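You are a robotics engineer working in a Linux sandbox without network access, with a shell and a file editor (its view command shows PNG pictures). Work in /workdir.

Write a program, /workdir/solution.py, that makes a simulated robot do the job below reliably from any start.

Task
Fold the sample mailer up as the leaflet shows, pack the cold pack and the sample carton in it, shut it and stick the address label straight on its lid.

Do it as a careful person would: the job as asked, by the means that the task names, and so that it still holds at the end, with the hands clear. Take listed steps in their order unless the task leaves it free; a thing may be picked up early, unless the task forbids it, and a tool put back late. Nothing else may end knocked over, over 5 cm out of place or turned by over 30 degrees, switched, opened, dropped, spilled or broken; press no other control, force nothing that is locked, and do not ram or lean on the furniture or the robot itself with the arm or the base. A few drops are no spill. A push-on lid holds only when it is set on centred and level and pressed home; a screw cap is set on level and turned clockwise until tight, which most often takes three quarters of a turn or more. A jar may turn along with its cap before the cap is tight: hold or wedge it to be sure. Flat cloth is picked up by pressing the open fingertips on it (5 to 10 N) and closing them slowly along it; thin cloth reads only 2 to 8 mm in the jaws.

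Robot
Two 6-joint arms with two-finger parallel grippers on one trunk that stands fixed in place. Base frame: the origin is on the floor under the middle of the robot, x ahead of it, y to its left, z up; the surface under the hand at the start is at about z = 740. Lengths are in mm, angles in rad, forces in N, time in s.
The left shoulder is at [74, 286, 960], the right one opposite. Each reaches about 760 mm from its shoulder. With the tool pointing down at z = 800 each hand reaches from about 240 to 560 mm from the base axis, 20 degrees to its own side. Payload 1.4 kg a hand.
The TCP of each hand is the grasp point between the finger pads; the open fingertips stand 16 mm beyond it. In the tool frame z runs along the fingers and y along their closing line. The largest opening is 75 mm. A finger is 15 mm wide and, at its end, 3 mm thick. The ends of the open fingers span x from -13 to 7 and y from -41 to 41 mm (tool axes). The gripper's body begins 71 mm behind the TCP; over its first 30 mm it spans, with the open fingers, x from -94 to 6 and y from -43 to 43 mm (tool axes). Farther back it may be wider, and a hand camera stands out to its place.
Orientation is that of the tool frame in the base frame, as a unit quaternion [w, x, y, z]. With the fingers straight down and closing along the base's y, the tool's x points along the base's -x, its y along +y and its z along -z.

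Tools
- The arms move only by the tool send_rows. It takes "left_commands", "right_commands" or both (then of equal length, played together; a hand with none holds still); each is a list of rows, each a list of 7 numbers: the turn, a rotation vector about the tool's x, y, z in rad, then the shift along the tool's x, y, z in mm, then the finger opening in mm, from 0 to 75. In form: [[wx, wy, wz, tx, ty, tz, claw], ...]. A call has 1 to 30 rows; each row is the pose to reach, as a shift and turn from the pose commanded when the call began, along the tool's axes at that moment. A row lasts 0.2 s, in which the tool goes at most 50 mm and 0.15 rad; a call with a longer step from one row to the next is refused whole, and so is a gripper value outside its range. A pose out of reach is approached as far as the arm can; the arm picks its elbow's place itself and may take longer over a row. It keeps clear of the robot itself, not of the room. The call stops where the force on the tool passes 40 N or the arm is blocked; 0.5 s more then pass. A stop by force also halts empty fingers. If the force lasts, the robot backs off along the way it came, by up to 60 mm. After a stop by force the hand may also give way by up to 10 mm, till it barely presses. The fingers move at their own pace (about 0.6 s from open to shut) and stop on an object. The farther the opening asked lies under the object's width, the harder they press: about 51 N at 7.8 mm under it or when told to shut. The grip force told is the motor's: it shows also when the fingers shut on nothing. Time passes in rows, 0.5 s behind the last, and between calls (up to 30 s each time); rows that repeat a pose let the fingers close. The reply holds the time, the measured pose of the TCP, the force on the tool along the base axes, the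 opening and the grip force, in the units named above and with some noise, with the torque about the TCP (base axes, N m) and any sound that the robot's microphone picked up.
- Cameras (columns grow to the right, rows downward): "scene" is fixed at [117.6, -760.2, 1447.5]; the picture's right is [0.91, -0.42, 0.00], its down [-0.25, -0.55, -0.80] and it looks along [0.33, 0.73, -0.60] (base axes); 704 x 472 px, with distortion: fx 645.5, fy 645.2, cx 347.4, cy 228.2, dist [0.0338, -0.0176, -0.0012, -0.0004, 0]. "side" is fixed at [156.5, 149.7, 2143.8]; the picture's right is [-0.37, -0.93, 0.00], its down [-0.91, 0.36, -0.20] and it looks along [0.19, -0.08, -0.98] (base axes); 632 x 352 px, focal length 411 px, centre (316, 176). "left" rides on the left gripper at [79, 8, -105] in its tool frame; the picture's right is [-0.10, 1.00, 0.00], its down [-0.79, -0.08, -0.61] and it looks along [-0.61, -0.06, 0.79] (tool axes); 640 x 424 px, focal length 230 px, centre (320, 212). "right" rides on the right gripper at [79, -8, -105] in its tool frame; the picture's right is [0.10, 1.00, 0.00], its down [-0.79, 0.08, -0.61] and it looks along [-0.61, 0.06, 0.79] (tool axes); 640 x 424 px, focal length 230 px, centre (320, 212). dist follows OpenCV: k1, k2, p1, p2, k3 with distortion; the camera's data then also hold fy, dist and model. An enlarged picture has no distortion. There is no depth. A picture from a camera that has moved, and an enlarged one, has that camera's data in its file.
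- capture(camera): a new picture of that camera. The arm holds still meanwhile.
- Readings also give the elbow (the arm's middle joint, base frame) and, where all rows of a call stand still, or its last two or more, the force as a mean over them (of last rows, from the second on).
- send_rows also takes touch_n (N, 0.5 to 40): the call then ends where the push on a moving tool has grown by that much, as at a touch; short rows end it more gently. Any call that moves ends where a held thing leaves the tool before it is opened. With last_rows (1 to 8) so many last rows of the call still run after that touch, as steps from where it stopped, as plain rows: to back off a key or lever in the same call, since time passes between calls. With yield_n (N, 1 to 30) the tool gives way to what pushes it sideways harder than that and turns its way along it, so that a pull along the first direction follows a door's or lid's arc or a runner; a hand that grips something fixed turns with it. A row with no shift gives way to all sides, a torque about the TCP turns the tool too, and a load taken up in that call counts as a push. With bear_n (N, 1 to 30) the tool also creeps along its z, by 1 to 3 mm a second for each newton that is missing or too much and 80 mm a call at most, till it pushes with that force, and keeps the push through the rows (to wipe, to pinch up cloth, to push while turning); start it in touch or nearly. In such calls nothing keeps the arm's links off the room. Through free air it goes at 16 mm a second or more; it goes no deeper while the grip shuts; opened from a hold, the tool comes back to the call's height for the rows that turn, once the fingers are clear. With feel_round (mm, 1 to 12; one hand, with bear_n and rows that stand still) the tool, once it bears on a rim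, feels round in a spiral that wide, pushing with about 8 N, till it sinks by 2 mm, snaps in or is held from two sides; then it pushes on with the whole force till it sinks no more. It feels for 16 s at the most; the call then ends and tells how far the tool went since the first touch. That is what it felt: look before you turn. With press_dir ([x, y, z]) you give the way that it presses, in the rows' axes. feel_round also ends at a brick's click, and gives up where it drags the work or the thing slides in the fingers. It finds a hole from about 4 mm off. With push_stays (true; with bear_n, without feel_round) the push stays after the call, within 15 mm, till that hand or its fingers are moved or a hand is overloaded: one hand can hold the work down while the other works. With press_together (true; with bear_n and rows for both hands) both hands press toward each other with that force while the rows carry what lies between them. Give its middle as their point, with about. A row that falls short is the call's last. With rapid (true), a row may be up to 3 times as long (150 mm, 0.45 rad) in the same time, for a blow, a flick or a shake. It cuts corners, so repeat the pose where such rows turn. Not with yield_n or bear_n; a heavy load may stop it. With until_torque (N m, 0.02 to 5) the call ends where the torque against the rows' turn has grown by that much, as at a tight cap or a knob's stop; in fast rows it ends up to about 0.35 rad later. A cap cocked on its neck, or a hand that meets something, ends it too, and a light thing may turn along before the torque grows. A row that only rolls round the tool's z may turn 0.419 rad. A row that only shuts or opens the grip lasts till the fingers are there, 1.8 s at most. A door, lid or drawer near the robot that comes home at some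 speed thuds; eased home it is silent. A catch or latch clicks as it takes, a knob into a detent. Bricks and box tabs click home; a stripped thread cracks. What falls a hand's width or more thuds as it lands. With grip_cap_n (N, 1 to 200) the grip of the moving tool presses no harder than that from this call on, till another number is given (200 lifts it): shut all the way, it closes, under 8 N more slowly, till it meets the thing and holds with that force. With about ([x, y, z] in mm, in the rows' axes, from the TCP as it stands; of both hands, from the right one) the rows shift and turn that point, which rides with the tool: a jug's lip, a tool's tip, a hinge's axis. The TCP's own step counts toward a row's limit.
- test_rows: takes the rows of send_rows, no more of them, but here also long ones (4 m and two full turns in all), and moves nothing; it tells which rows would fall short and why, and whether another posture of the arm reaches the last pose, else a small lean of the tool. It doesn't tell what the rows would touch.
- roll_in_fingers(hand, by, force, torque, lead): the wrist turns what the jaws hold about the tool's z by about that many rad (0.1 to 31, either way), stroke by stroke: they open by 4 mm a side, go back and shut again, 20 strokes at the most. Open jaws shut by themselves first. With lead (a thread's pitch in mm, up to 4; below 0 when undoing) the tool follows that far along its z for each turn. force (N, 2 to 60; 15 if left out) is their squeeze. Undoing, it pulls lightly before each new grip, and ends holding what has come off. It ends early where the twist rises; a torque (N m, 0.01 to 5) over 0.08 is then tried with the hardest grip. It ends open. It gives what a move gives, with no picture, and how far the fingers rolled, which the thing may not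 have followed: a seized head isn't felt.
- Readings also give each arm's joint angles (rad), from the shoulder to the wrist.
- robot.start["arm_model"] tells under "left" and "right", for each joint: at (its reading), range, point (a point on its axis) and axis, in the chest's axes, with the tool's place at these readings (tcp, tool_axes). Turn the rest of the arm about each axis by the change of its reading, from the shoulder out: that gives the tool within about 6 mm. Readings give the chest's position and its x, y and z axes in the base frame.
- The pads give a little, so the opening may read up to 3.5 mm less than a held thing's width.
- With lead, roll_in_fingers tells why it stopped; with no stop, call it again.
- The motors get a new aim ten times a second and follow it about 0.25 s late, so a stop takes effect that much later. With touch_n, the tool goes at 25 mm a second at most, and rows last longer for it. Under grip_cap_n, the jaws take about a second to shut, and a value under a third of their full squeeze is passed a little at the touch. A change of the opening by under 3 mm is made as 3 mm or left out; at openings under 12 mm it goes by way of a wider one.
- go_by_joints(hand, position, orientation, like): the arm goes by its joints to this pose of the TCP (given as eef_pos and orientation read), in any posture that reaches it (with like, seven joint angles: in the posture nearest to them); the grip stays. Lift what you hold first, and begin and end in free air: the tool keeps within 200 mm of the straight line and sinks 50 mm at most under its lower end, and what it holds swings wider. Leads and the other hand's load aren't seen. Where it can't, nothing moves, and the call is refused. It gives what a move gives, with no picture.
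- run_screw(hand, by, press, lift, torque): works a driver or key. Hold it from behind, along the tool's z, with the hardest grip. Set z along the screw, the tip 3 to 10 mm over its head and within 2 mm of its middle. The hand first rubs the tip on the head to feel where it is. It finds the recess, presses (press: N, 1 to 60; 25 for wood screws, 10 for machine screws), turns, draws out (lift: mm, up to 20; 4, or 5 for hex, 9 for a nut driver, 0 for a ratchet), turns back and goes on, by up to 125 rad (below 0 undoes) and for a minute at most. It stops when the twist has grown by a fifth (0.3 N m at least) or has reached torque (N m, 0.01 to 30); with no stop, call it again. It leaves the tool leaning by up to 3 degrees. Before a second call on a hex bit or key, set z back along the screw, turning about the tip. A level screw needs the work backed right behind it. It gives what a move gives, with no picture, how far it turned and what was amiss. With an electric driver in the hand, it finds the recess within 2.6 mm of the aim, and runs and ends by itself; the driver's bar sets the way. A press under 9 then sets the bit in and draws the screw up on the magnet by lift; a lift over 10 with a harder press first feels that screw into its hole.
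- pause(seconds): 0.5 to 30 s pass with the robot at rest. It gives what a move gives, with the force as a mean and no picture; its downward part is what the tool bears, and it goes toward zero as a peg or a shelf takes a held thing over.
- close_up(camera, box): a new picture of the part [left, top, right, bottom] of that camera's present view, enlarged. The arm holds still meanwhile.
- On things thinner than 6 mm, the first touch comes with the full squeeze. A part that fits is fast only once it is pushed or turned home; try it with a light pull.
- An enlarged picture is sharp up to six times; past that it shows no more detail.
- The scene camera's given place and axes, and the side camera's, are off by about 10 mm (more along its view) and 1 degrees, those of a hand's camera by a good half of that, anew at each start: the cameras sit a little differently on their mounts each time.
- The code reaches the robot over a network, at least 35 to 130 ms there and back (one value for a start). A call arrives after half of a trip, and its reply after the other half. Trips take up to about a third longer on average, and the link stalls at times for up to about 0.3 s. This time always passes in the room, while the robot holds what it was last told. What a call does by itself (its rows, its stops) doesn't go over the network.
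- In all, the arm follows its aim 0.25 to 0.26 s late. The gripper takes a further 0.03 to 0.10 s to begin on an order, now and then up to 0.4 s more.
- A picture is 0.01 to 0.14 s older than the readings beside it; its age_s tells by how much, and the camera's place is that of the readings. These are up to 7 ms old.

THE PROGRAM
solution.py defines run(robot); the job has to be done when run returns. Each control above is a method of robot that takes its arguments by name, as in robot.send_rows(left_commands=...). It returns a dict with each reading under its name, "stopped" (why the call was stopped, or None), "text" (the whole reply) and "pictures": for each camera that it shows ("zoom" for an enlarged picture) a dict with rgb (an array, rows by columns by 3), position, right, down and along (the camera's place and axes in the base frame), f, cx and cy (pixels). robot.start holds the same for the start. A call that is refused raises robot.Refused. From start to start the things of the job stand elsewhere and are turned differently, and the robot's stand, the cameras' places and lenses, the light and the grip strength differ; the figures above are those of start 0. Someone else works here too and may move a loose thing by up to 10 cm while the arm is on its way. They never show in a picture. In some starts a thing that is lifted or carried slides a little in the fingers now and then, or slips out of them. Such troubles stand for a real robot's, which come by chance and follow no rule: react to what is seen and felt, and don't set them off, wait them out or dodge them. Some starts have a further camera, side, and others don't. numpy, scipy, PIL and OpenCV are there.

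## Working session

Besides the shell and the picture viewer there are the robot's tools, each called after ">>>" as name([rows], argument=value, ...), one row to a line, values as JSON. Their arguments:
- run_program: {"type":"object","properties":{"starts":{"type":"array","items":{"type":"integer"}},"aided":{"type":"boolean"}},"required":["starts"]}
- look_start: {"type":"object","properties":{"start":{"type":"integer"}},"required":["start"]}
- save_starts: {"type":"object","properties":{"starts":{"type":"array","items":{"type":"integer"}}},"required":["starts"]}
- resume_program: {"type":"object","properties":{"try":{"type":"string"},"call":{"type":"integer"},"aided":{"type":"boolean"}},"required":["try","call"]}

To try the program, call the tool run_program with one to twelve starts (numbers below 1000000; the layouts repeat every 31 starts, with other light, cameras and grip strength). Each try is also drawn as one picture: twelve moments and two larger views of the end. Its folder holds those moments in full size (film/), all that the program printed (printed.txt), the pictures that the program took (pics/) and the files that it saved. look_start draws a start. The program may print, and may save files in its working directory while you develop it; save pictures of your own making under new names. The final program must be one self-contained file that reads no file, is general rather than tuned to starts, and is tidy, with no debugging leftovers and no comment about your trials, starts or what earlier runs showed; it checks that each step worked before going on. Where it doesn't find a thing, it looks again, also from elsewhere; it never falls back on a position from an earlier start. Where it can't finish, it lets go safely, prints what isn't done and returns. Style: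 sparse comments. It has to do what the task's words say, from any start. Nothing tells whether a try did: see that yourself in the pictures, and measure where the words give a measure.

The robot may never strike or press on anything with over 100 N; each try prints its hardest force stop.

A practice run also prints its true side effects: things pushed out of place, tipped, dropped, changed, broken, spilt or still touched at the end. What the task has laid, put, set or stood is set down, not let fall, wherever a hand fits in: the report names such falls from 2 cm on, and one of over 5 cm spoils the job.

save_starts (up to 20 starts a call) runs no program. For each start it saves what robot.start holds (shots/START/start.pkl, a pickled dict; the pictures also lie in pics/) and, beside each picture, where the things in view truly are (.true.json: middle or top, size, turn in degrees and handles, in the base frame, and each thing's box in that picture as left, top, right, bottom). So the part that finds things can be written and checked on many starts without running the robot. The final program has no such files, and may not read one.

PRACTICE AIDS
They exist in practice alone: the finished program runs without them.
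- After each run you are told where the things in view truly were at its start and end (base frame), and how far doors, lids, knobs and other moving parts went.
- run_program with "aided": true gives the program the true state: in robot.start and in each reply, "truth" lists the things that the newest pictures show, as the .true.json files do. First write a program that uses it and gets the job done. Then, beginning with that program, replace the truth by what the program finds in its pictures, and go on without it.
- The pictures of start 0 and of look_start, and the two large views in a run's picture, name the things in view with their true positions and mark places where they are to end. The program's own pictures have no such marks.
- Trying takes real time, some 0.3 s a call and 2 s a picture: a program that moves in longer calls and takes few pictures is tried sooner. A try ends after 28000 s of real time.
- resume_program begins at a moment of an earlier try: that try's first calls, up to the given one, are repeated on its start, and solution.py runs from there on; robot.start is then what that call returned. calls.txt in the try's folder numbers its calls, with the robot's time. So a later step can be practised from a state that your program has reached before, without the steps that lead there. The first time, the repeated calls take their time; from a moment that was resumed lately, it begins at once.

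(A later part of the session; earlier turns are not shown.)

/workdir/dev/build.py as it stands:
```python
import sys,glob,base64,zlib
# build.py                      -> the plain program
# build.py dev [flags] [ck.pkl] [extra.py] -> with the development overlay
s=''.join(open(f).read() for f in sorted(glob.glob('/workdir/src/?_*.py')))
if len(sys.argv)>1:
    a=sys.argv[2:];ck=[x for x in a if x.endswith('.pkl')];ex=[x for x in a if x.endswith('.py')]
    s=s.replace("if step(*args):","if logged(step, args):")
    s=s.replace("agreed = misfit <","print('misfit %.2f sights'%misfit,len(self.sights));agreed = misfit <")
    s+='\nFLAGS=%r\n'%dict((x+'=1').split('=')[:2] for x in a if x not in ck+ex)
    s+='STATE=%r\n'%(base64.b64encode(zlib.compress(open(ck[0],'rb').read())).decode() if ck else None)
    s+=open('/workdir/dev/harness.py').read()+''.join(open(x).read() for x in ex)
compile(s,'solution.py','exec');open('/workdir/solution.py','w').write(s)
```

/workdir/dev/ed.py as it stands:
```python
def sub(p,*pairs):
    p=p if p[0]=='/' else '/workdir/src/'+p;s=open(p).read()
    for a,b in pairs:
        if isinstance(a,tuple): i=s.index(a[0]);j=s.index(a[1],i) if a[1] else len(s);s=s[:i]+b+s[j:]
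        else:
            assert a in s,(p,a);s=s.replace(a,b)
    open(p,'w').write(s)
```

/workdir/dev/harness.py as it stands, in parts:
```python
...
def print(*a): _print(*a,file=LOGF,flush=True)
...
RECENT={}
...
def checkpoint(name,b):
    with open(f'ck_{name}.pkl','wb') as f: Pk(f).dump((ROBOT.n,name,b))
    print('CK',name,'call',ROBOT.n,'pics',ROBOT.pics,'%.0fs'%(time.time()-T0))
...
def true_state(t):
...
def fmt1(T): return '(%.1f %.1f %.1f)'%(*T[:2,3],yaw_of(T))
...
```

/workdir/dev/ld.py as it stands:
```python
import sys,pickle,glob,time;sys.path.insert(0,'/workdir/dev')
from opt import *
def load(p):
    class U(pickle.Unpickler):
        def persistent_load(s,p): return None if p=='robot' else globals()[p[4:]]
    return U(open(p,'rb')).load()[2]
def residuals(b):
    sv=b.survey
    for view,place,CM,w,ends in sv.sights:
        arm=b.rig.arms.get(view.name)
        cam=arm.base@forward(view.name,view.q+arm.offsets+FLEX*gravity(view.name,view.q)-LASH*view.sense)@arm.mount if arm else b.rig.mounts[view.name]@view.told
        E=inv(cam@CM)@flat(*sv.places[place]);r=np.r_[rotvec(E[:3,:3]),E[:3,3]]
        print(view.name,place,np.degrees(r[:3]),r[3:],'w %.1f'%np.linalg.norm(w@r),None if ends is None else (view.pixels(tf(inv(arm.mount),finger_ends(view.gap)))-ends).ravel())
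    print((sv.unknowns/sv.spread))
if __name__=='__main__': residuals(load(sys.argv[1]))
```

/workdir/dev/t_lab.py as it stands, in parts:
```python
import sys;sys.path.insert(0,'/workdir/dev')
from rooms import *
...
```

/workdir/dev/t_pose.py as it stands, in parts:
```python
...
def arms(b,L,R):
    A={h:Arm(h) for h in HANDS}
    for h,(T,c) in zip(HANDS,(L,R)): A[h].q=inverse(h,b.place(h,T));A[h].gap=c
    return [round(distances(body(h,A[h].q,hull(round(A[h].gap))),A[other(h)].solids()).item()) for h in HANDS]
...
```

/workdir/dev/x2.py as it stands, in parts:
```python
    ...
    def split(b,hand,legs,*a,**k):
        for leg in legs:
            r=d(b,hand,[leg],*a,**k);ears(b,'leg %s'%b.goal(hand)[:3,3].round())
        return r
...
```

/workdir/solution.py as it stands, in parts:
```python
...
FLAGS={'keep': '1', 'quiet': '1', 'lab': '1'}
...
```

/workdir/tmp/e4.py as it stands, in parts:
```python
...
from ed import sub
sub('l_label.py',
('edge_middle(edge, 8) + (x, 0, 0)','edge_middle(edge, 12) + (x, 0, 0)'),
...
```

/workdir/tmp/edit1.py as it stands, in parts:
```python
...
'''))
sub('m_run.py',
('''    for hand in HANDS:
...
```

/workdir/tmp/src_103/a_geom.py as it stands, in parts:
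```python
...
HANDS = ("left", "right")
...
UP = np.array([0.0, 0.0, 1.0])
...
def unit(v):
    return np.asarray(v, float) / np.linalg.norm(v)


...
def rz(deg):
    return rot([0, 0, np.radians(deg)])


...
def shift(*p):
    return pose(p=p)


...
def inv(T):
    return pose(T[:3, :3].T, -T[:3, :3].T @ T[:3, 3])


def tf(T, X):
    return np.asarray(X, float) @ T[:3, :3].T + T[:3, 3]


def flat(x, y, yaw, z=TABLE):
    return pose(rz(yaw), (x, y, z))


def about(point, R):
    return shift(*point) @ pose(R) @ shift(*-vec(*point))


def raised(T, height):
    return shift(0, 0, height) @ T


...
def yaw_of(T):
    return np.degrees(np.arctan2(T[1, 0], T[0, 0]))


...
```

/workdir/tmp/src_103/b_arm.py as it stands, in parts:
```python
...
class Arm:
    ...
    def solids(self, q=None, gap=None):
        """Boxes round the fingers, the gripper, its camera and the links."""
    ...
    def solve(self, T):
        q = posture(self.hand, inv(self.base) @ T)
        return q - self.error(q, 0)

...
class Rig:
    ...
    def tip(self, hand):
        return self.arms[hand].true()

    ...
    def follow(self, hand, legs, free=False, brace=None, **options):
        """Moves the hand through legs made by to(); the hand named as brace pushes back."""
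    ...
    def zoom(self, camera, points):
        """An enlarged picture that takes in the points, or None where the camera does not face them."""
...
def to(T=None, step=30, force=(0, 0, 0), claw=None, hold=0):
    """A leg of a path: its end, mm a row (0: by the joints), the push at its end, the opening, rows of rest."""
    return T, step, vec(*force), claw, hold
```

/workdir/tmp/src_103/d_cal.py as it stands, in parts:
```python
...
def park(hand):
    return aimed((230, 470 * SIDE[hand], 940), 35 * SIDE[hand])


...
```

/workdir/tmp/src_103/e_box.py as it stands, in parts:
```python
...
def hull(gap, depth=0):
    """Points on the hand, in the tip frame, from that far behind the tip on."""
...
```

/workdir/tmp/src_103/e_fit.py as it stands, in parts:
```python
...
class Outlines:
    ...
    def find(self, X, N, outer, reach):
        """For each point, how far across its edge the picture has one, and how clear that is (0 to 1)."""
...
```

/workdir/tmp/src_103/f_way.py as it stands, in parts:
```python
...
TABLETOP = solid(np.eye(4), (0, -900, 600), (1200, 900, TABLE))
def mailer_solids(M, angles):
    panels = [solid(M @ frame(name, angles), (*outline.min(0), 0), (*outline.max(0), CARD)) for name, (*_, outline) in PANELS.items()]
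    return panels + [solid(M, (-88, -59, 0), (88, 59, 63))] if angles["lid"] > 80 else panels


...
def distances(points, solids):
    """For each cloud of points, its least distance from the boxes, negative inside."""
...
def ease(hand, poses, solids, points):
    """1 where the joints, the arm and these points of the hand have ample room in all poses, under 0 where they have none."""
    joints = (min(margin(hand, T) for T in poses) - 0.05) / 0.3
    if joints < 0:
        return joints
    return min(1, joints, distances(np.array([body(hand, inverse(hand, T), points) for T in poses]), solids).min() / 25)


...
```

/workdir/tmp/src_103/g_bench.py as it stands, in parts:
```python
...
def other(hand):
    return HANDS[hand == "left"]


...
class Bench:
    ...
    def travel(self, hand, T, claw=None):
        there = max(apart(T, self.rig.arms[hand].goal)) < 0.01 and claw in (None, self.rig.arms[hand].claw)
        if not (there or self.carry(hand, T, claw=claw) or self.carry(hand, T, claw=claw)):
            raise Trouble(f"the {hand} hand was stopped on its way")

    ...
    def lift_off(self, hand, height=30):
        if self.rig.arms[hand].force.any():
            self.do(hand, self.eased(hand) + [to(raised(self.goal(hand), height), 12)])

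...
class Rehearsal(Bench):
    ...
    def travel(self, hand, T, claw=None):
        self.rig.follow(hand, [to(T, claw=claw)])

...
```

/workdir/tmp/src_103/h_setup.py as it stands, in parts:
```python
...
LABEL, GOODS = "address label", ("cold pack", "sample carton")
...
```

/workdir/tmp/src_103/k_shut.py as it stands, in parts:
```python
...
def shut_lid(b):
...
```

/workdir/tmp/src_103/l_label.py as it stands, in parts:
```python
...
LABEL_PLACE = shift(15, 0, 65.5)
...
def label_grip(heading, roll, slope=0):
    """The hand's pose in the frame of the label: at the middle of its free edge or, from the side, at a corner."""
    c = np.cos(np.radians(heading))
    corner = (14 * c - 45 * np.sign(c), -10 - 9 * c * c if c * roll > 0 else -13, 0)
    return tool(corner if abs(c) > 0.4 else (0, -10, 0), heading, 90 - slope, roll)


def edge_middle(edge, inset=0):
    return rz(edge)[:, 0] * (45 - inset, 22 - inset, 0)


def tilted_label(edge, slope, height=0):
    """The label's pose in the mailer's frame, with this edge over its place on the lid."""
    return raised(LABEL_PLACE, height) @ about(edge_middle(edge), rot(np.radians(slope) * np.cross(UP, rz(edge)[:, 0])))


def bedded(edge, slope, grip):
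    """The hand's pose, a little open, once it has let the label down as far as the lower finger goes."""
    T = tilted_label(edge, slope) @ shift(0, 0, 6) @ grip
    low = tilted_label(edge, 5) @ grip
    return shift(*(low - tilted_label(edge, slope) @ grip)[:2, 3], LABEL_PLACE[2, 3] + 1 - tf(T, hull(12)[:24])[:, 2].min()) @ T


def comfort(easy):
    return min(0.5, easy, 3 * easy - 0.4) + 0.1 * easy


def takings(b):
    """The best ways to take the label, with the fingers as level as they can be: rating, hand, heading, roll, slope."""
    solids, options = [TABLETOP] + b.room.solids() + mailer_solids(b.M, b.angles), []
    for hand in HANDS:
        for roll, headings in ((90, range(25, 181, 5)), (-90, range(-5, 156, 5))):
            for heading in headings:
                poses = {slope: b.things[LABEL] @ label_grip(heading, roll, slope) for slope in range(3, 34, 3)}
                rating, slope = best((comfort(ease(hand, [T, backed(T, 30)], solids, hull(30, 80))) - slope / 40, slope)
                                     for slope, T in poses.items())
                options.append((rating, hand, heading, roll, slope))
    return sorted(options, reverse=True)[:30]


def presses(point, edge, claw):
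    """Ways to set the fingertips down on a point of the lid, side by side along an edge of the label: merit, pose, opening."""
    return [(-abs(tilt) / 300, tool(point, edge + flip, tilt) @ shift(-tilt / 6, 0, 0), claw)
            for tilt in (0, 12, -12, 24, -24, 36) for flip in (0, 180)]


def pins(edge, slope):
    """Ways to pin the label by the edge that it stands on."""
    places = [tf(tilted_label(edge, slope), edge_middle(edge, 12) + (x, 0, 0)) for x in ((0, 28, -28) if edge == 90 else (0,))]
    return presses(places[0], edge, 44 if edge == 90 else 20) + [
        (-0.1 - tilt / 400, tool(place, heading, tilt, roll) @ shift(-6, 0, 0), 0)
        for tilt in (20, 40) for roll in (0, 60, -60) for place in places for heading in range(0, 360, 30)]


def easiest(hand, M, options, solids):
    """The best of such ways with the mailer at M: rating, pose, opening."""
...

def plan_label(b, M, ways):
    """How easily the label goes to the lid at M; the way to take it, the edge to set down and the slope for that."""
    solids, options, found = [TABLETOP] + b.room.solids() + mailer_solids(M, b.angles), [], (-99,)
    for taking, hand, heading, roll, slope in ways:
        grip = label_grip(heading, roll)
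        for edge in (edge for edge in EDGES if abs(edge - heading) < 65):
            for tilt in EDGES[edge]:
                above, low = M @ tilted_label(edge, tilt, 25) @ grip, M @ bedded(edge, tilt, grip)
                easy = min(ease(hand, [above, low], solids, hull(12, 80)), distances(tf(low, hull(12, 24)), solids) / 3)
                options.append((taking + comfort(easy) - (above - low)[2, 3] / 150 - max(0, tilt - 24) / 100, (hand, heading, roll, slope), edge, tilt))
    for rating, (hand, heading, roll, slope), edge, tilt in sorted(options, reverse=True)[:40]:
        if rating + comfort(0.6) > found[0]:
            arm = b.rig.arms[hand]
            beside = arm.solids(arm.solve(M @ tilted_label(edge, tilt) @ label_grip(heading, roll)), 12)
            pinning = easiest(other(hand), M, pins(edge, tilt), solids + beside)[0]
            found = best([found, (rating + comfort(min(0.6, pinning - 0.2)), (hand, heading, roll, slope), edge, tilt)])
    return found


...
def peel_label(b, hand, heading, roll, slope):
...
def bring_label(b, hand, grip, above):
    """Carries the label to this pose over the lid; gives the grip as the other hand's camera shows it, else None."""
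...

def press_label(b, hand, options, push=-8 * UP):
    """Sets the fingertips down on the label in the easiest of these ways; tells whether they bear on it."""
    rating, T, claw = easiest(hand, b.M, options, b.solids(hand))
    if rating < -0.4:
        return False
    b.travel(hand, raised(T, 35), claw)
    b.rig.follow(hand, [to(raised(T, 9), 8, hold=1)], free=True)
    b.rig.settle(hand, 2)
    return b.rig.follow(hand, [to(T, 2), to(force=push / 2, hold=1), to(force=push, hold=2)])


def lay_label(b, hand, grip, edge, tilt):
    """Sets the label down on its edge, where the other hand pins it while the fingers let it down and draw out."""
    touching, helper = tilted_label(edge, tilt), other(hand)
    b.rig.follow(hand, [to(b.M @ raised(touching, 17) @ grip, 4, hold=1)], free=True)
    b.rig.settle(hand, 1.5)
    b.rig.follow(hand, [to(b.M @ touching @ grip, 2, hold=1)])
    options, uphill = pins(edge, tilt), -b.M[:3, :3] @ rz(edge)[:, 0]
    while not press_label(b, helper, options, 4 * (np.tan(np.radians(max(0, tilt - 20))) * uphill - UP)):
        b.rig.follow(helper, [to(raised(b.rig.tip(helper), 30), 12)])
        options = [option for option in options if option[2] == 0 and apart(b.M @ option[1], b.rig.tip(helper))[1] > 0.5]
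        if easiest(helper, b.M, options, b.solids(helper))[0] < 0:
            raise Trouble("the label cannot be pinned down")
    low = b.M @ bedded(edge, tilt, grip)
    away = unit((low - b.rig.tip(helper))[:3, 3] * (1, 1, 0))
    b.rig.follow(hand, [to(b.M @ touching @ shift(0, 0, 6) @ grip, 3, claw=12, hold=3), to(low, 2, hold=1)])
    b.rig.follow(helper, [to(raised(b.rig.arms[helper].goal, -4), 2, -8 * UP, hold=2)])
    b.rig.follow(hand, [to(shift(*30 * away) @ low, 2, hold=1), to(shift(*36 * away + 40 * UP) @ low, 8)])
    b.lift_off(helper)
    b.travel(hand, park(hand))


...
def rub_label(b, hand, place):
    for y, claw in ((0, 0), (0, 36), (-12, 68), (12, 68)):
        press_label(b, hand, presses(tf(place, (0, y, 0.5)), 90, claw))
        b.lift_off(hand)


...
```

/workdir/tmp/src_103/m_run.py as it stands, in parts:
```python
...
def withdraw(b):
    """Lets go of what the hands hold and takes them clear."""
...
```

View /workdir/tmp/m1.png

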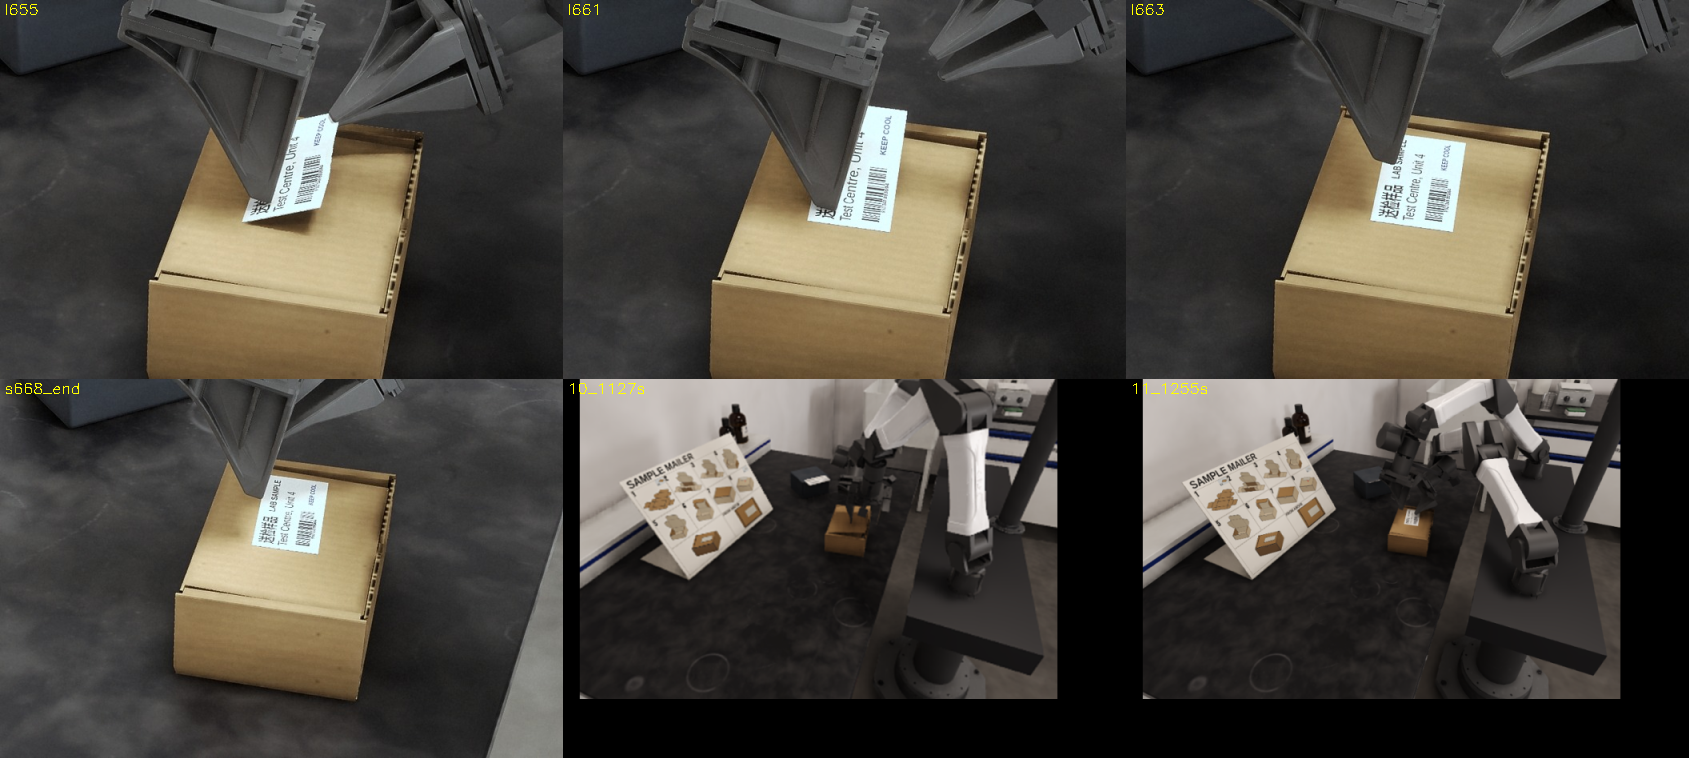

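```bash
cd /workdir; cat dev/ed.py; cat > tmp/e.py <<'EOF'
import sys;sys.path.insert(0,'/workdir/dev')
from ed import *
sub('l_label.py',
("""def comfort(easy):""",'''def drawn_out(low, pin, length=36, height=15):
    """Where the hand gets as it draws straight away from the pin."""
    return shift(*length * unit((low[:3, 3] - pin) * (1, 1, 0)) + height * UP) @ low


def comfort(easy):'''),
("""            arm = b.rig.arms[hand]
            beside = arm.solids(arm.solve(M @ tilted_label(edge, tilt) @ label_grip(heading, roll)), 12)
            pinning = easiest(other(hand), M, pins(edge, tilt), solids + beside)[0]
""","""            beside = laying_room(b.rig.arms[hand], M, label_grip(heading, roll), edge, tilt)
            pinning = easiest(other(hand), M, pins(edge, tilt), solids + beside)[0]
"""),
("""def plan_label(b, M, ways):""",'''def laying_room(arm, M, grip, edge, slope):
    """Boxes round the arm as it sets the label down and as it has drawn out."""
    out = drawn_out(bedded(edge, slope, grip), tf(LABEL_PLACE, edge_middle(edge, 12)))
    return [box for T in (tilted_label(edge, slope) @ grip, out) for box in arm.solids(arm.solve(M @ T), 12)]


def plan_label(b, M, ways):'''),
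("""def press_label(b, hand, options, push=-8 * UP):
    \"\"\"Sets the fingertips down on the label in the easiest of these ways; tells whether they bear on it.\"\"\"
    rating, T, claw = easiest(hand, b.M, options, b.solids(hand))
""","""def press_label(b, hand, options, push=-8 * UP, beside=()):
    \"\"\"Sets the fingertips down on the label in the easiest of these ways; tells whether they bear on it.\"\"\"
    rating, T, claw = easiest(hand, b.M, options, [*b.solids(hand), *beside])
"""),
("""    while not press_label(b, helper, options, 4 * (np.tan(np.radians(max(0, tilt - 20))) * uphill - UP)):
""","""    push, beside = 9 * (np.tan(np.radians(max(0, tilt - 20))) * uphill - UP), laying_room(b.rig.arms[hand], b.M, grip, edge, tilt)
    while not press_label(b, helper, options, push, beside):
"""),
("""    low = b.M @ bedded(edge, tilt, grip)
    away = unit((low - b.rig.tip(helper))[:3, 3] * (1, 1, 0))
""","""    low = b.M @ bedded(edge, tilt, grip)
"""),
("""    b.rig.follow(helper, [to(raised(b.rig.arms[helper].goal, -4), 2, -8 * UP, hold=2)])
    b.rig.follow(hand, [to(shift(*30 * away) @ low, 2, hold=1), to(shift(*36 * away + 40 * UP) @ low, 8)])
    b.lift_off(helper)
    b.travel(hand, park(hand))
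""","""    b.rig.follow(helper, [to(raised(b.rig.arms[helper].goal, -4), 2, -10 * UP, hold=2)])
    pin = b.rig.tip(helper)[:3, 3]
    b.rig.follow(hand, [to(drawn_out(low, pin, 30, 0), 2, hold=1), to(drawn_out(low, pin), 8)])
    b.lift_off(helper)
    for leaving in (helper, hand):
        b.travel(leaving, park(leaving))
"""),
)
sub('m_run.py',
("""    for hand in HANDS:
        b.travel(hand, park(hand), 75)
""","""    with contextlib.suppress(Trouble):
        b.travel("right", park("right"), 75)
    for hand in HANDS:
        b.travel(hand, park(hand), 75)
"""))
EOF
python tmp/e.py; dev/lg.sh 102_start60 "===== 8" | cut -c1-150 | tail -30; time python dev/t_lab.py
```

```text
def sub(p,*pairs):
    p=p if p[0]=='/' else '/workdir/src/'+p;s=open(p).read()
    for a,b in pairs:
        if isinstance(a,tuple): i=s.index(a[0]);j=s.index(a[1],i) if a[1] else len(s);s=s[:i]+b+s[j:]
        else:
            assert a in s,(p,a);s=s.replace(a,b)
    open(p,'w').write(s)
0 0 [380.  70.] -80 1.25 take 0.43 best 0.49 (('right', 110, -90, 6), 90, 24) 2.6s
1 0 [380.  70.] -80 1.26 take 0.37 best 0.48 (('right', 155, -90, 9), 180, 20) 4.2s
2 0 [388. 120.] -77 1.11 take 0.18 best 0.44 (('right', 110, -90, 15), 90, 24) 2.4s
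3 0 [380.  90.] -80 1.21 take 0.53 best 0.53 (('left', 55, -90, 3), 90, 36) 4.8s
4 0 [388. 100.] -77 1.29 take 0.50 best 0.53 (('right', 100, 90, 3), 90, 36) 3.7s
5 0 [365.  40.] -87 1.26 take 0.44 best 0.44 (('right', 150, -90, 3), 180, 25) 3.4s
6 0 [395.  90.] -77 1.38 take 0.50 best 0.53 (('right', 145, -90, 3), 180, 20) 2.9s
7 0 [372. 160.] -77 1.07 take 0.25 best 0.33 (('right', 110, -90, 12), 90, 24) 2.3s
8 0 [380. 100.] -80 1.04 take 0.19 best 0.26 (('right', 110, -90, 15), 90, 24) 2.2s
9 0 [380. 140.] -80 1.26 take 0.48 best 0.53 (('right', 110, 90, 3), 90, 36) 10.6s
10 0 [380.  70.] -80 1.24 take 0.35 best 0.41 (('right', 155, -90, 9), 180, 20) 3.4s
11 1 [402.  57.] -69 1.43 take 0.48 best 0.49 (('right', 115, -90, 3), 90, 24) 4.7s
12 0 [380. 130.] -87 1.26 take 0.50 best 0.53 (('left', 75, -90, 3), 90, 36) 13.4s
13 0 [410. 130.] -87 1.42 take 0.53 best 0.53 (('left', 75, -90, 3), 90, 30) 8.5s
14 0 [380.  80.] -80 1.24 take 0.48 best 0.53 (('left', 55, -90, 3), 90, 36) 3.8s
15 0 [380. 130.] -80 1.22 take 0.42 best 0.49 (('left', 25, 90, 6), 0, 25) 2.5s
16 0 [380. 130.] -80 1.31 take 0.51 best 0.53 (('left', 25, 90, 3), 0, 25) 2.0s
17 0 [380.  70.] -80 1.31 take 0.49 best 0.49 (('right', 110, -90, 3), 90, 24) 2.6s
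18 0 [358.  30.] -90 1.09 take 0.29 best 0.29 (('right', 155, -90, 12), 180, 25) 10.7s
19 0 [380. 110.] -80 1.22 take 0.42 best 0.50 (('left', 25, 90, 6), 0, 25) 3.2s
20 0 [380. 110.] -80 0.51 take -0.34 best -0.34 (('right', 125, -90, 27), 90, 30) 2.7s
21 0 [395. 140.] -74 1.23 take 0.43 best 0.43 (('left', 25, 90, 6), 0, 25) 4.1s
22 0 [380.  80.] -80 1.27 take 0.51 best 0.51 (('left', 55, -90, 3), 90, 36) 4.2s
23 0 [380. 110.] -80 1.20 take 0.40 best 0.52 (('left', 25, 90, 6), 0, 25) 2.5s
24 0 [380. 100.] -80 1.24 take 0.48 best 0.53 (('left', 70, -90, 3), 90, 36) 6.0s
25 0 [380. 110.] -80 1.32 take 0.52 best 0.53 (('left', 25, 90, 3), 0, 25) 2.2s
26 0 [425.  80.] -80 1.29 take 0.34 best 0.51 (('right', 120, -90, 9), 90, 24) 2.8s
27 0 [380. 110.] -80 1.32 take 0.44 best 0.53 (('right', 155, -90, 6), 180, 20) 5.2s
28 0 [380. 110.] -80 1.30 take 0.51 best 0.52 (('left', 25, 90, 3), 0, 25) 2.6s
29 0 [380.  70.] -80 1.33 take 0.44 best 0.48 (('right', 155, -90, 6), 180, 20) 3.5s
30 0 [380. 110.] -80 1.25 take 0.48 best 0.53 (('left', 70, -90, 3), 90, 36) 5.9s
real	1m11.084s
user	2m15.949s
sys	0m0.225s
```

```bash
cd /workdir; cat > tmp/x_twist.py <<'EOF'
def lab(b,tag):
    v=b.rig.zoom('scene',tf(b.M,[(-100,-80,60),(100,80,100),(100,-80,60),(-100,80,100)]));t=ROBOT.last.get(LABEL)
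    if v: cv2.imwrite(f'x{ROBOT.n:03d}.jpg',v.rgb[:,:,::-1],[1,92])
    M=true_state(RECENT)[0]
    if t: X=inv(M)@flat(*t['centre'][:2],t['yaw'],t['centre'][2]);print('  LAB',tag,ROBOT.n,X[:3,3],'%.1f'%yaw_of(X),'tilt',t.get('tilt'),fmt1(M))
    return t
def twist(b,hand,force,deg):
    press_label(b,hand,presses(tf(LABEL_PLACE,(0,0,0.5)),90,60),-force*UP);lab(b,'pressed %s'%force)
    G=b.rig.arms[hand].goal;t0=b.rig.tip(hand)
    b.rig.follow(hand,[to(about(G[:3,3],rz(deg))@G,1,-force*UP,hold=2)]);lab(b,'twisted %s'%deg);print('   hand turned',yaw_of(b.rig.tip(hand)@inv(t0)))
    b.lift_off(hand);lab(b,'lifted')
def experiment(b):
    shut_lid(b);checkpoint(9,b)
    find(b,LABEL);ways=takings(b)
    _,(hand,heading,roll,slope),edge,tilt=plan_label(b,b.M,ways)
    peel_label(b,hand,heading,roll,slope);grip=label_grip(heading,roll)
    seen=bring_label(b,hand,grip,tilted_label(edge,tilt,32))
    lay_label(b,hand,grip if seen is None else seen,edge,tilt)
    print(lab(b,'laid'))
    twist(b,'left',3,8);twist(b,'left',8,-8)
    rub_label(b,'left',LABEL_PLACE);print(lab(b,'rubbed'))
    twist(b,'left',3,8);twist(b,'left',8,-8)
    withdraw(b)
EOF
python dev/build.py dev quiet lab runs/100_start60/ck_8.pkl tmp/x_twist.py
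```

```text
(no output)
```

>>> resume_program(try="100_start60", call=618, aided=true)

```text
start 60: the program ran to its end; ended at 1380 s after 140 calls; force stops 0; side effects: none; picture: runs/104_start60/film.png
truly, at the start (base frame, mm): sample mailer middle [295.0, -54.0, 741.0], turned -73.0 degrees; cold pack middle [515.0, 212.0, 749.0], turned -76.0 degrees; sample mailer inside top [299.0, -53.0, 743.0], turned -73.0 degrees; sample carton middle [273.0, 302.0, 749.0], turned 100.0 degrees; address label middle [561.0, -289.0, 816.0], turned -113.0 degrees; sample mailer right outer wall middle [331.0, -169.0, 741.0], turned to -0.0 degrees (shut 90.0, open 0.0); sample mailer right wall top middle [341.0, -202.0, 741.0], turned to 0.0 degrees (shut 90.0, open 0.0); sample mailer right front ear middle [243.0, -186.0, 741.0], turned to -0.0 degrees (shut 90.0, open 0.0); sample mailer right back ear middle [413.0, -134.0, 741.0], turned to 0.0 degrees (shut 90.0, open 0.0); sample mailer front wall middle [209.0, -80.0, 741.0], turned to 0.0 degrees (shut 90.0, open 0.0); sample mailer left inner wall middle [240.0, 127.0, 741.0], turned to 0.0 degrees (shut 90.0, open 0.0); sample mailer back wall middle [382.0, -27.0, 741.0], turned to -0.0 degrees (shut 90.0, open 0.0); sample mailer right inner wall middle [351.0, -235.0, 741.0], turned to 0.0 degrees (shut 90.0, open 0.0); sample mailer left wall top middle [250.0, 94.0, 741.0], turned to 0.0 degrees (shut 90.0, open 0.0); sample mailer left back ear middle [348.0, 79.0, 741.0], turned to 0.0 degrees (shut 90.0, open 0.0); sample mailer left outer wall middle [260.0, 61.0, 741.0], turned to -0.0 degrees (shut 90.0, open 0.0)
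truly, at the end (base frame, mm): sample mailer middle [388.0, 73.0, 741.0], turned -79.0 degrees; cold pack middle [394.0, 38.0, 752.0], turned 11.0 degrees; sample mailer inside top [391.0, 74.0, 743.0], turned -79.0 degrees; sample carton middle [385.0, 103.0, 752.0], turned -169.0 degrees; address label middle [393.0, 55.0, 804.0], turned -79.0 degrees; sample mailer left wall top middle [371.0, 156.0, 805.0], turned to 89.3 degrees (shut 90.0, open 0.0); sample mailer left outer wall middle [370.0, 160.0, 773.0], turned to 89.6 degrees (shut 90.0, open 0.0); sample mailer left inner wall middle [372.0, 153.0, 774.0], turned to 90.0 degrees (shut 90.0, open 0.0); sample mailer left back ear middle [402.0, 162.0, 771.0], turned to 89.5 degrees (shut 90.0, open 0.0); sample mailer left lid wing middle [374.0, 143.0, 779.0], turned to 103.1 degrees (shut 90.0, open 0.0)
truly, parts that move: sample mailer right outer wall turns from 90 (shut) to 0 (open) degrees: -0 at the start, -0 to 89.6 on the way, 89.6 at the end; sample mailer right wall top turns from 90 (shut) to 0 (open) degrees: 0 at the start, 0 to 89.8 on the way, 89.8 at the end; sample mailer right front ear turns from 90 (shut) to 0 (open) degrees: -0 at the start, -0 to 89.5 on the way, 89.5 at the end; sample mailer right back ear turns from 90 (shut) to 0 (open) degrees: 0 at the start, 0 to 89.5 on the way, 89.5 at the end; sample mailer front wall turns from 90 (shut) to 0 (open) degrees: 0 at the start, 0 to 90.2 on the way, 89.3 at the end; sample mailer left inner wall turns from 90 (shut) to 0 (open) degrees: 0 at the start, 0 to 90 on the way, 90 at the end; sample mailer back wall turns from 90 (shut) to 0 (open) degrees: -0 at the start, -0 to 91.2 on the way, 91.1 at the end; sample mailer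 right inner wall turns from 90 (shut) to 0 (open) degrees: 0 at the start, 0 to 89.6 on the way, 89.6 at the end
[637] stop in lower_lid<shut_lid stopped in row 8 (left hand): the held thing left the tool; the commanded pose is now the measured one
done calls 758 pics 42 257s
```

```bash
cd /workdir; grep -E "LAB|^  label|hand turned|fit_held|peel|^\{" runs/104_start60/log.txt | cut -c1-400; grep -E "press_label|lay_label" runs/104_start60/log.txt | sed -E 's/ dq.*//' | head -20
```

```text
> peel_label 669 right 155 -90 6
   m670 peel_label r [-423   39   79] lag [ 0 -2  0] F [0 0 0] g30 dq [ -1  21 -15 -15  13   9] 
   m671 peel_label r [-423   39   79] lag [-4  1  3] F [0 0 0] g30 dq [ -8 -30   7  12 -16 -15] 
   m674 peel_label r [-407   66   76] lag [0 2 3] F [0 0 0] g30 dq [  5  24 -20  -6   9   7] 
   m676 peel_label r [-407   66   76] lag [ 2 -1 -1] F [0 0 0] g0 dq [  6 -23 -13   5 -14   3] 
  label 677 [388.5 100.5  77. ] -34.2 tilt 2
   m678 peel_label r [-414   53  123] lag [ 0 -1  1] F [0 0 0] g0 dq [ -6 -30  16  15 -14  -8] 
  label 679 [395.  87. 114.] -34.2 tilt 14
  fit_held 686 (-3.2 -0.4 -0.8) true (-2.0 -0.9 -0.2) tilt 23
  label 692 [15.3  2.2 77. ] -0.2 tilt 18
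  label 696 [15.3  2.2 77. ] -1.2 tilt 30
  label 698 [17.4  2.8 69. ] -0.2 tilt 10
  label 700 [17.4  2.8 69. ] -0.2 tilt 9
  label 702 [18.4  2.6 65. ] -0.2 tilt 3
  label 704 [18.4  2.6 64. ] -0.2 tilt 2
  LAB laid 707 [18.5  2.5 64. ] -0.1 tilt 2 (387.0 72.7 -78.9)
{'name': 'address label', 'centre': [393.0, 55.0, 804.0], 'size': [90.0, 44.0, 0.0], 'yaw': -79.0, 'tilt': 2, 'foot_top_z': [803.0, 805.0]}
  LAB pressed 3 711 [18.3  2.1 64. ] -0.2 tilt 2 (387.4 72.6 -78.8)
  LAB twisted 8 713 [18.3  2.1 64. ] -0.2 tilt 2 (387.4 72.6 -78.8)
   hand turned 7.954375687388904
  LAB lifted 715 [18.3  1.7 64. ] -0.3 tilt 2 (387.7 72.6 -78.7)
  LAB pressed 8 719 [18.3  1.7 64. ] -0.3 tilt 2 (387.7 72.6 -78.7)
  LAB twisted -8 721 [18.3  1.7 64. ] -0.3 tilt 2 (387.7 72.6 -78.7)
   hand turned -6.871234938168906
  LAB lifted 723 [18.3  1.7 64. ] -0.3 tilt 2 (387.7 72.6 -78.7)
  LAB rubbed 740 [18.3  1.7 64. ] -0.3 tilt 2 (387.7 72.6 -78.7)
{'name': 'address label', 'centre': [393.0, 55.0, 804.0], 'size': [90.0, 44.0, 0.0], 'yaw': -79.0, 'tilt': 2, 'foot_top_z': [803.0, 805.0]}
  LAB pressed 3 744 [18.3  1.7 64. ] -0.3 tilt 2 (387.7 72.6 -78.7)
  LAB twisted 8 746 [18.3  1.7 64. ] -0.3 tilt 2 (387.7 72.6 -78.7)
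   hand turned 7.269943739579241
  LAB lifted 748 [18.3  1.7 64. ] -0.3 tilt 2 (387.7 72.6 -78.7)
  LAB pressed 8 752 [18.3  1.7 64. ] -0.3 tilt 2 (387.7 72.6 -78.7)
  LAB twisted -8 754 [18.3  1.7 64. ] -0.3 tilt 2 (387.7 72.6 -78.7)
   hand turned -6.985749988688173
  LAB lifted 756 [18.3  1.7 64. ] -0.3 tilt 2 (387.7 72.6 -78.7)
   m687 lay_label r [-48 -17 103] lag [-2 -2 -2] F [0 0 0] g0
   m691 lay_label r [-48 -17  86] lag [-2 -1 -1] F [0 0 0] g0
   m693 press_label l [-16   0 104] lag [1 1 2] F [0 0 0] g21
   m694 press_label l [-16   0  78] lag [-1  0 -1] F [0 0 0] g21
   m695 press_label l [-16   0  69] lag [0 3 5] F [ 0  0 -9] g21
   m697 lay_label r [-49 -17  76] lag [-2  0  0] F [0 0 0] g12
   m699 lay_label l [-16   0  65] lag [0 3 2] F [  0   0 -10] g20
   m701 lay_label r [-84 -24  91] lag [-1 -1  0] F [0 0 0] g12
   m703 lay_label l [-16   0  95] lag [-2  0  1] F [0 0 0] g21
   m705 lay_label l [-424  -79  200] lag [ 0  0 -1] F [0 0 0] g21
   m706 lay_label r [-498 -259  200] lag [ 2 -1 -2] F [0 0 0] g12
   m708 press_label l [ 15   0 101] lag [-2  0 -1] F [0 0 0] g60
   m709 press_label l [15  0 75] lag [ 0  0 -1] F [0 0 0] g60
   m710 press_label l [15  0 66] lag [1 0 3] F [ 0  0 -3] g60
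   m716 press_label l [ 15   0 101] lag [ 2  0 -1] F [0 0 0] g60
   m717 press_label l [15  0 75] lag [ 1 -1  0] F [0 0 0] g60
   m718 press_label l [15  0 66] lag [2 0 4] F [ 0  0 -8] g60
   m724 press_label l [ 15   0 101] lag [1 2 2] F [0 0 0] g0
   m725 press_label l [15  0 75] lag [-1  1  0] F [0 0 0] g0
   m726 press_label l [15  0 66] lag [1 2 5] F [ 0  0 -8] g0
```

```bash
cd /workdir; cat > tmp/t1.py <<'EOF'
import sys;sys.path.insert(0,'/workdir/dev')
from ld import *
b=load('/workdir/runs/104_start60/ck_9.pkl')
ways=takings(b)
print([(round(w[0],2),)+w[1:] for w in ways])
solids=[TABLETOP]+b.room.solids()+mailer_solids(b.M,b.angles)
for taking,hand,heading,roll,slope in ways:
    if heading%10: continue
    grip=label_grip(heading,roll)
    for tilt in (24,30,36):
        edge=90
        if abs(edge-heading)>=65: continue
        above,low=b.M@tilted_label(edge,tilt,25)@grip,b.M@bedded(edge,tilt,grip)
        easy=min(ease(hand,[above,low],solids,hull(12,80)),distances(tf(low,hull(12,24)),solids)/3)
        if easy<0.1: continue
        beside=laying_room(b.rig.arms[hand],b.M,grip,edge,tilt)
        r,T,claw=easiest(other(hand),b.M,pins(edge,tilt),solids+beside)
        print(hand,heading,roll,slope,'take %.2f'%taking,tilt,'easy %.2f'%easy,'pin %.2f'%r,(inv(b.M)@T)[:3,3],claw)
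EOF
python tmp/t1.py
```

```text
[(np.float64(0.48), 'right', 70, 90, 3), (np.float64(0.44), 'right', 155, -90, 6), (np.float64(0.42), 'right', 75, 90, 6), (np.float64(0.4), 'right', 150, -90, 6), (np.float64(0.36), 'left', 50, -90, 9), (np.float64(0.36), 'left', 55, -90, 9), (np.float64(0.36), 'right', 65, 90, 6), (np.float64(0.36), 'right', 80, 90, 9), (np.float64(0.36), 'left', 60, -90, 9), (np.float64(0.35), 'left', 65, -90, 9), (np.float64(0.34), 'left', 45, -90, 9), (np.float64(0.34), 'right', 145, -90, 9), (np.float64(0.34), 'left', 40, -90, 9), (np.float64(0.34), 'left', 65, 90, 9), (np.float64(0.33), 'left', 35, -90, 9), (np.float64(0.29), 'right', 85, 90, 12), (np.float64(0.27), 'right', 140, -90, 12), (np.float64(0.27), 'left', 60, 90, 9), (np.float64(0.26), 'right', 90, 90, 12), (np.float64(0.25), 'right', 60, 90, 12), (np.float64(0.21), 'right', 70, -90, 9), (np.float64(0.21), 'right', 135, -90, 15), (np.float64(0.19), 'right', 95, 90, 15), (np.float64(0.19), 'right', 55, 90, 15), (np.float64(0.18), 'right', 130, -90, 15), (np.float64(0.16), 'right', 75, -90, 12), (np.float64(0.16), 'right', 80, -90, 15), (np.float64(0.15), 'right', 65, -90, 3), (np.float64(0.15), 'right', 60, -90, 3), (np.float64(0.14), 'right', 145, 90, 15)]
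right 70 90 3 take 0.48 30 easy 0.28 pin 0.63 [40.2 16.5 73.6] 0
right 70 90 3 take 0.48 36 easy 0.60 pin 0.42 [40.2 17.2 74.6] 0
left 50 -90 9 take 0.36 30 easy 0.12 pin 0.85 [38.1 14.4 73.6] 0
left 50 -90 9 take 0.36 36 easy 0.60 pin 0.85 [43.2 18.2 73.6] 0
right 80 90 9 take 0.36 30 easy 0.14 pin 0.63 [-8.4 15.  73.4] 0
right 80 90 9 take 0.36 36 easy 0.48 pin 0.50 [-8.4 15.6 74.5] 0
left 60 -90 9 take 0.36 30 easy 0.28 pin 0.85 [37.4 11.6 73.6] 0
left 60 -90 9 take 0.36 36 easy 0.66 pin 0.85 [43.2 18.2 73.6] 0
left 40 -90 9 take 0.34 36 easy 0.11 pin 0.85 [43.  17.9 74.6] 0
left 60 90 9 take 0.27 36 easy 0.15 pin 0.85 [12.2 17.2 74.6] 0
right 90 90 12 take 0.26 30 easy 0.16 pin 0.80 [-8.4 15.  73.4] 0
right 90 90 12 take 0.26 36 easy 0.53 pin 0.76 [-8.4 15.6 74.5] 0
right 130 -90 15 take 0.18 24 easy 0.25 pin 0.85 [20.6 11.  72.4] 0
right 130 -90 15 take 0.18 30 easy 0.41 pin 0.85 [19.9 14.4 73.6] 0
right 130 -90 15 take 0.18 36 easy 0.46 pin 0.85 [19.9 15.1 74.6] 0
```

```bash
cd /workdir; cat > tmp/x_way.py <<'EOF'
def experiment(b):
    shut_lid(b)
    find(b,LABEL)
    hand,*v=FLAGS['way'].split(',');heading,roll,slope,edge,tilt=map(int,v)
    peel_label(b,hand,heading,roll,slope);grip=label_grip(heading,roll)
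    seen=bring_label(b,hand,grip,tilted_label(edge,tilt,32))
    lay_label(b,hand,grip if seen is None else seen,edge,tilt)
EOF
cat > dev/labl.sh <<'EOF'
#!/bin/bash
sed -n '/fit_held/,$p' /workdir/runs/$1/log.txt | sed -E 's/ dq.*//; s/  +/ /g' | cut -c1-150
EOF
chmod +x dev/labl.sh
python dev/build.py dev quiet lab way=left,55,-90,9,90,36 runs/100_start60/ck_8.pkl tmp/x_way.py
```

```text
(no output)
```

>>> resume_program(try="100_start60", call=618, aided=true)

```text
start 60: the program ran to its end; ended at 1311 s after 86 calls; force stops 0; side effects: none; picture: runs/105_start60/film.png
truly, at the start (base frame, mm): sample mailer middle [295.0, -54.0, 741.0], turned -73.0 degrees; cold pack middle [515.0, 212.0, 749.0], turned -76.0 degrees; sample mailer inside top [299.0, -53.0, 743.0], turned -73.0 degrees; sample carton middle [273.0, 302.0, 749.0], turned 100.0 degrees; address label middle [561.0, -289.0, 816.0], turned -113.0 degrees; sample mailer right outer wall middle [331.0, -169.0, 741.0], turned to -0.0 degrees (shut 90.0, open 0.0); sample mailer right wall top middle [341.0, -202.0, 741.0], turned to 0.0 degrees (shut 90.0, open 0.0); sample mailer right front ear middle [243.0, -186.0, 741.0], turned to -0.0 degrees (shut 90.0, open 0.0); sample mailer right back ear middle [413.0, -134.0, 741.0], turned to 0.0 degrees (shut 90.0, open 0.0); sample mailer front wall middle [209.0, -80.0, 741.0], turned to 0.0 degrees (shut 90.0, open 0.0); sample mailer left inner wall middle [240.0, 127.0, 741.0], turned to 0.0 degrees (shut 90.0, open 0.0); sample mailer back wall middle [382.0, -27.0, 741.0], turned to -0.0 degrees (shut 90.0, open 0.0); sample mailer right inner wall middle [351.0, -235.0, 741.0], turned to 0.0 degrees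 (shut 90.0, open 0.0); sample mailer left wall top middle [250.0, 94.0, 741.0], turned to 0.0 degrees (shut 90.0, open 0.0); sample mailer left back ear middle [348.0, 79.0, 741.0], turned to 0.0 degrees (shut 90.0, open 0.0); sample mailer left outer wall middle [260.0, 61.0, 741.0], turned to -0.0 degrees (shut 90.0, open 0.0)
truly, at the end (base frame, mm): sample mailer middle [383.0, 72.0, 741.0], turned -78.0 degrees; cold pack middle [391.0, 38.0, 752.0], turned 11.0 degrees; sample mailer inside top [387.0, 73.0, 743.0], turned -78.0 degrees; sample carton middle [382.0, 102.0, 752.0], turned -169.0 degrees; address label middle [387.0, 64.0, 804.0], turned -84.0 degrees; sample mailer left wall top middle [366.0, 155.0, 805.0], turned to 89.3 degrees (shut 90.0, open 0.0); sample mailer left outer wall middle [365.0, 159.0, 773.0], turned to 89.6 degrees (shut 90.0, open 0.0); sample mailer left inner wall middle [367.0, 152.0, 774.0], turned to 90.1 degrees (shut 90.0, open 0.0); sample mailer left back ear middle [397.0, 162.0, 771.0], turned to 89.5 degrees (shut 90.0, open 0.0); sample mailer left lid wing middle [369.0, 142.0, 779.0], turned to 103.1 degrees (shut 90.0, open 0.0)
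truly, parts that move: sample mailer right outer wall turns from 90 (shut) to 0 (open) degrees: -0 at the start, -0 to 89.7 on the way, 89.6 at the end; sample mailer right wall top turns from 90 (shut) to 0 (open) degrees: 0 at the start, 0 to 89.8 on the way, 89.8 at the end; sample mailer right front ear turns from 90 (shut) to 0 (open) degrees: -0 at the start, -0 to 89.5 on the way, 89.5 at the end; sample mailer right back ear turns from 90 (shut) to 0 (open) degrees: 0 at the start, 0 to 89.5 on the way, 89.5 at the end; sample mailer front wall turns from 90 (shut) to 0 (open) degrees: 0 at the start, 0 to 90.2 on the way, 89.2 at the end; sample mailer left inner wall turns from 90 (shut) to 0 (open) degrees: 0 at the start, 0 to 90.1 on the way, 90.1 at the end; sample mailer back wall turns from 90 (shut) to 0 (open) degrees: -0 at the start, -0 to 91.2 on the way, 91.2 at the end; sample mailer right inner wall turns from 90 (shut) to 0 (open) degrees: 0 at the start, 0 to 89.6 on the way, 89.5 at the end

done calls 704 pics 27 190s
```

```bash
cd /workdir; dev/labl.sh 105_start60
```

```text
 fit_held 684 (0.3 1.0 0.5) true (-2.0 1.9 -2.3) tilt 37
 m685 lay_label l [-22 -7 103] lag [-2 2 0] F [0 0 0] g0
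 m688 settle 3 [ 1.6 2. -0.5] [ 0.8 1.4 -0.1]
 m689 lay_label l [-22 -7 86] lag [-2 0 -2] F [0 0 0] g0
 label 690 [13.4 5.9 80. ] 2.5 tilt 36
 m691 press_label r [-43 18 109] lag [ 1 -2 0] F [0 0 0] g0
 m692 press_label r [-43 18 83] lag [ 0 -1 -1] F [0 0 0] g0
 m692 settle 0 [-1.1 -0. -1.2] [-1.1 -0. -1.2]
 m693 press_label r [-43 18 74] lag [-2 -8 7] F [ 0 -3 -9] g0
 label 694 [12.6 7.1 80. ] 0.5 tilt 36
 m695 lay_label l [-22 -10 76] lag [ 1 -2 -2] F [0 0 0] g12
 label 696 [11.6 2.2 73. ] -3.5 tilt 37
 m697 lay_label r [-43 18 70] lag [-1 -5 6] F [ 0 0 -10] g0
 label 698 [11.6 2.2 73. ] -3.5 tilt 37
 m699 lay_label l [-54 -26 91] lag [-3 1 -1] F [0 0 0] g12
 label 700 [11.6 2.2 77. ] -3.5 tilt 28
 m701 lay_label r [-43 18 100] lag [-2 -4 -1] F [0 0 0] g0
 label 702 [ 8.7 2.8 64. ] -5.5 tilt 3
 m703 lay_label r [-497 -257 200] lag [ 0 2 -2] F [0 0 0] g0
 m704 lay_label l [-424 -72 200] lag [ 1 1 -2] F [0 0 0] g12
done
```

```bash
cd /workdir; python dev/mont.py tmp/m1.png 3 0.8 1 $(ls runs/105_start60/l[0-9]*.jpg | tail -6); sed -n 40,72p src/e_box.py; grep -n "^TIP" src/*.py; grep -n "STIFFNESS =" src/*.py
```

```text
    if parent is None:
        return np.eye(4)
    R, P = rot(np.radians(angles.get(panel, 0)) * vec(dy, -dx, 0)), vec(x, y, CARD / 2)
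    return frame(parent, angles) @ pose(R, P - R @ P)


def spot(panel, angles, x, y, z=CARD / 2):
    return tf(frame(panel, angles), (x, y, z))


def tool(point, heading=90.0, tilt=0.0, roll=0.0, lean=0.0):
    """A tip pose in the mailer's frame, for the left hand.

    The fingers tilt so that they point toward heading, and lean to its left. With no roll the jaws close across that
    heading and the camera is underneath; roll turns the hand counterclockwise as seen from above.
    """
    return pose(rz(heading) @ ry(-tilt) @ rx(lean) @ rz(roll) @ DOWN, point)


def for_hand(hand, T):
    """The left hand's pose, or its mirror image for the right hand."""
    return T if hand == "left" else np.diag([-1.0, 1, 1, 1]) @ T @ np.diag([1.0, -1, 1, 1])


@functools.cache
def hull(gap, depth=0):
    """Points on the hand, in the tip frame, from that far behind the tip on."""
    points = [(x, s * (gap / 2 + thick), -d) for d in range(depth, 88, 8) for s in (-1, 1) for thick in (0, 3 + 0.2 * d)
              for x in np.linspace(7, -7 - d, 2 + d // 18)]
    points += [(x, y, z) for x in np.linspace(-94, 6, 5) for y in np.linspace(-52, 52, 5) for z in (-87, -117)]
    points += [(35 * np.cos(a) - 44, 35 * np.sin(a), z) for a in np.arange(8) * np.pi / 4 for z in range(-130, -231, -25)]
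    points += [(x, 0, -125) for x in (20, 40)] + [(79 + x, y, z - 121) for x in (-16, 16) for y in (-20, 20) for z in (-16, 12)]
    return np.array(points, float)
src/a_geom.py:131:TIP = shift(0, 0, 16)
src/a_geom.py:132:STIFFNESS = vec(80, 80, 80, 10, 10, 10)
```

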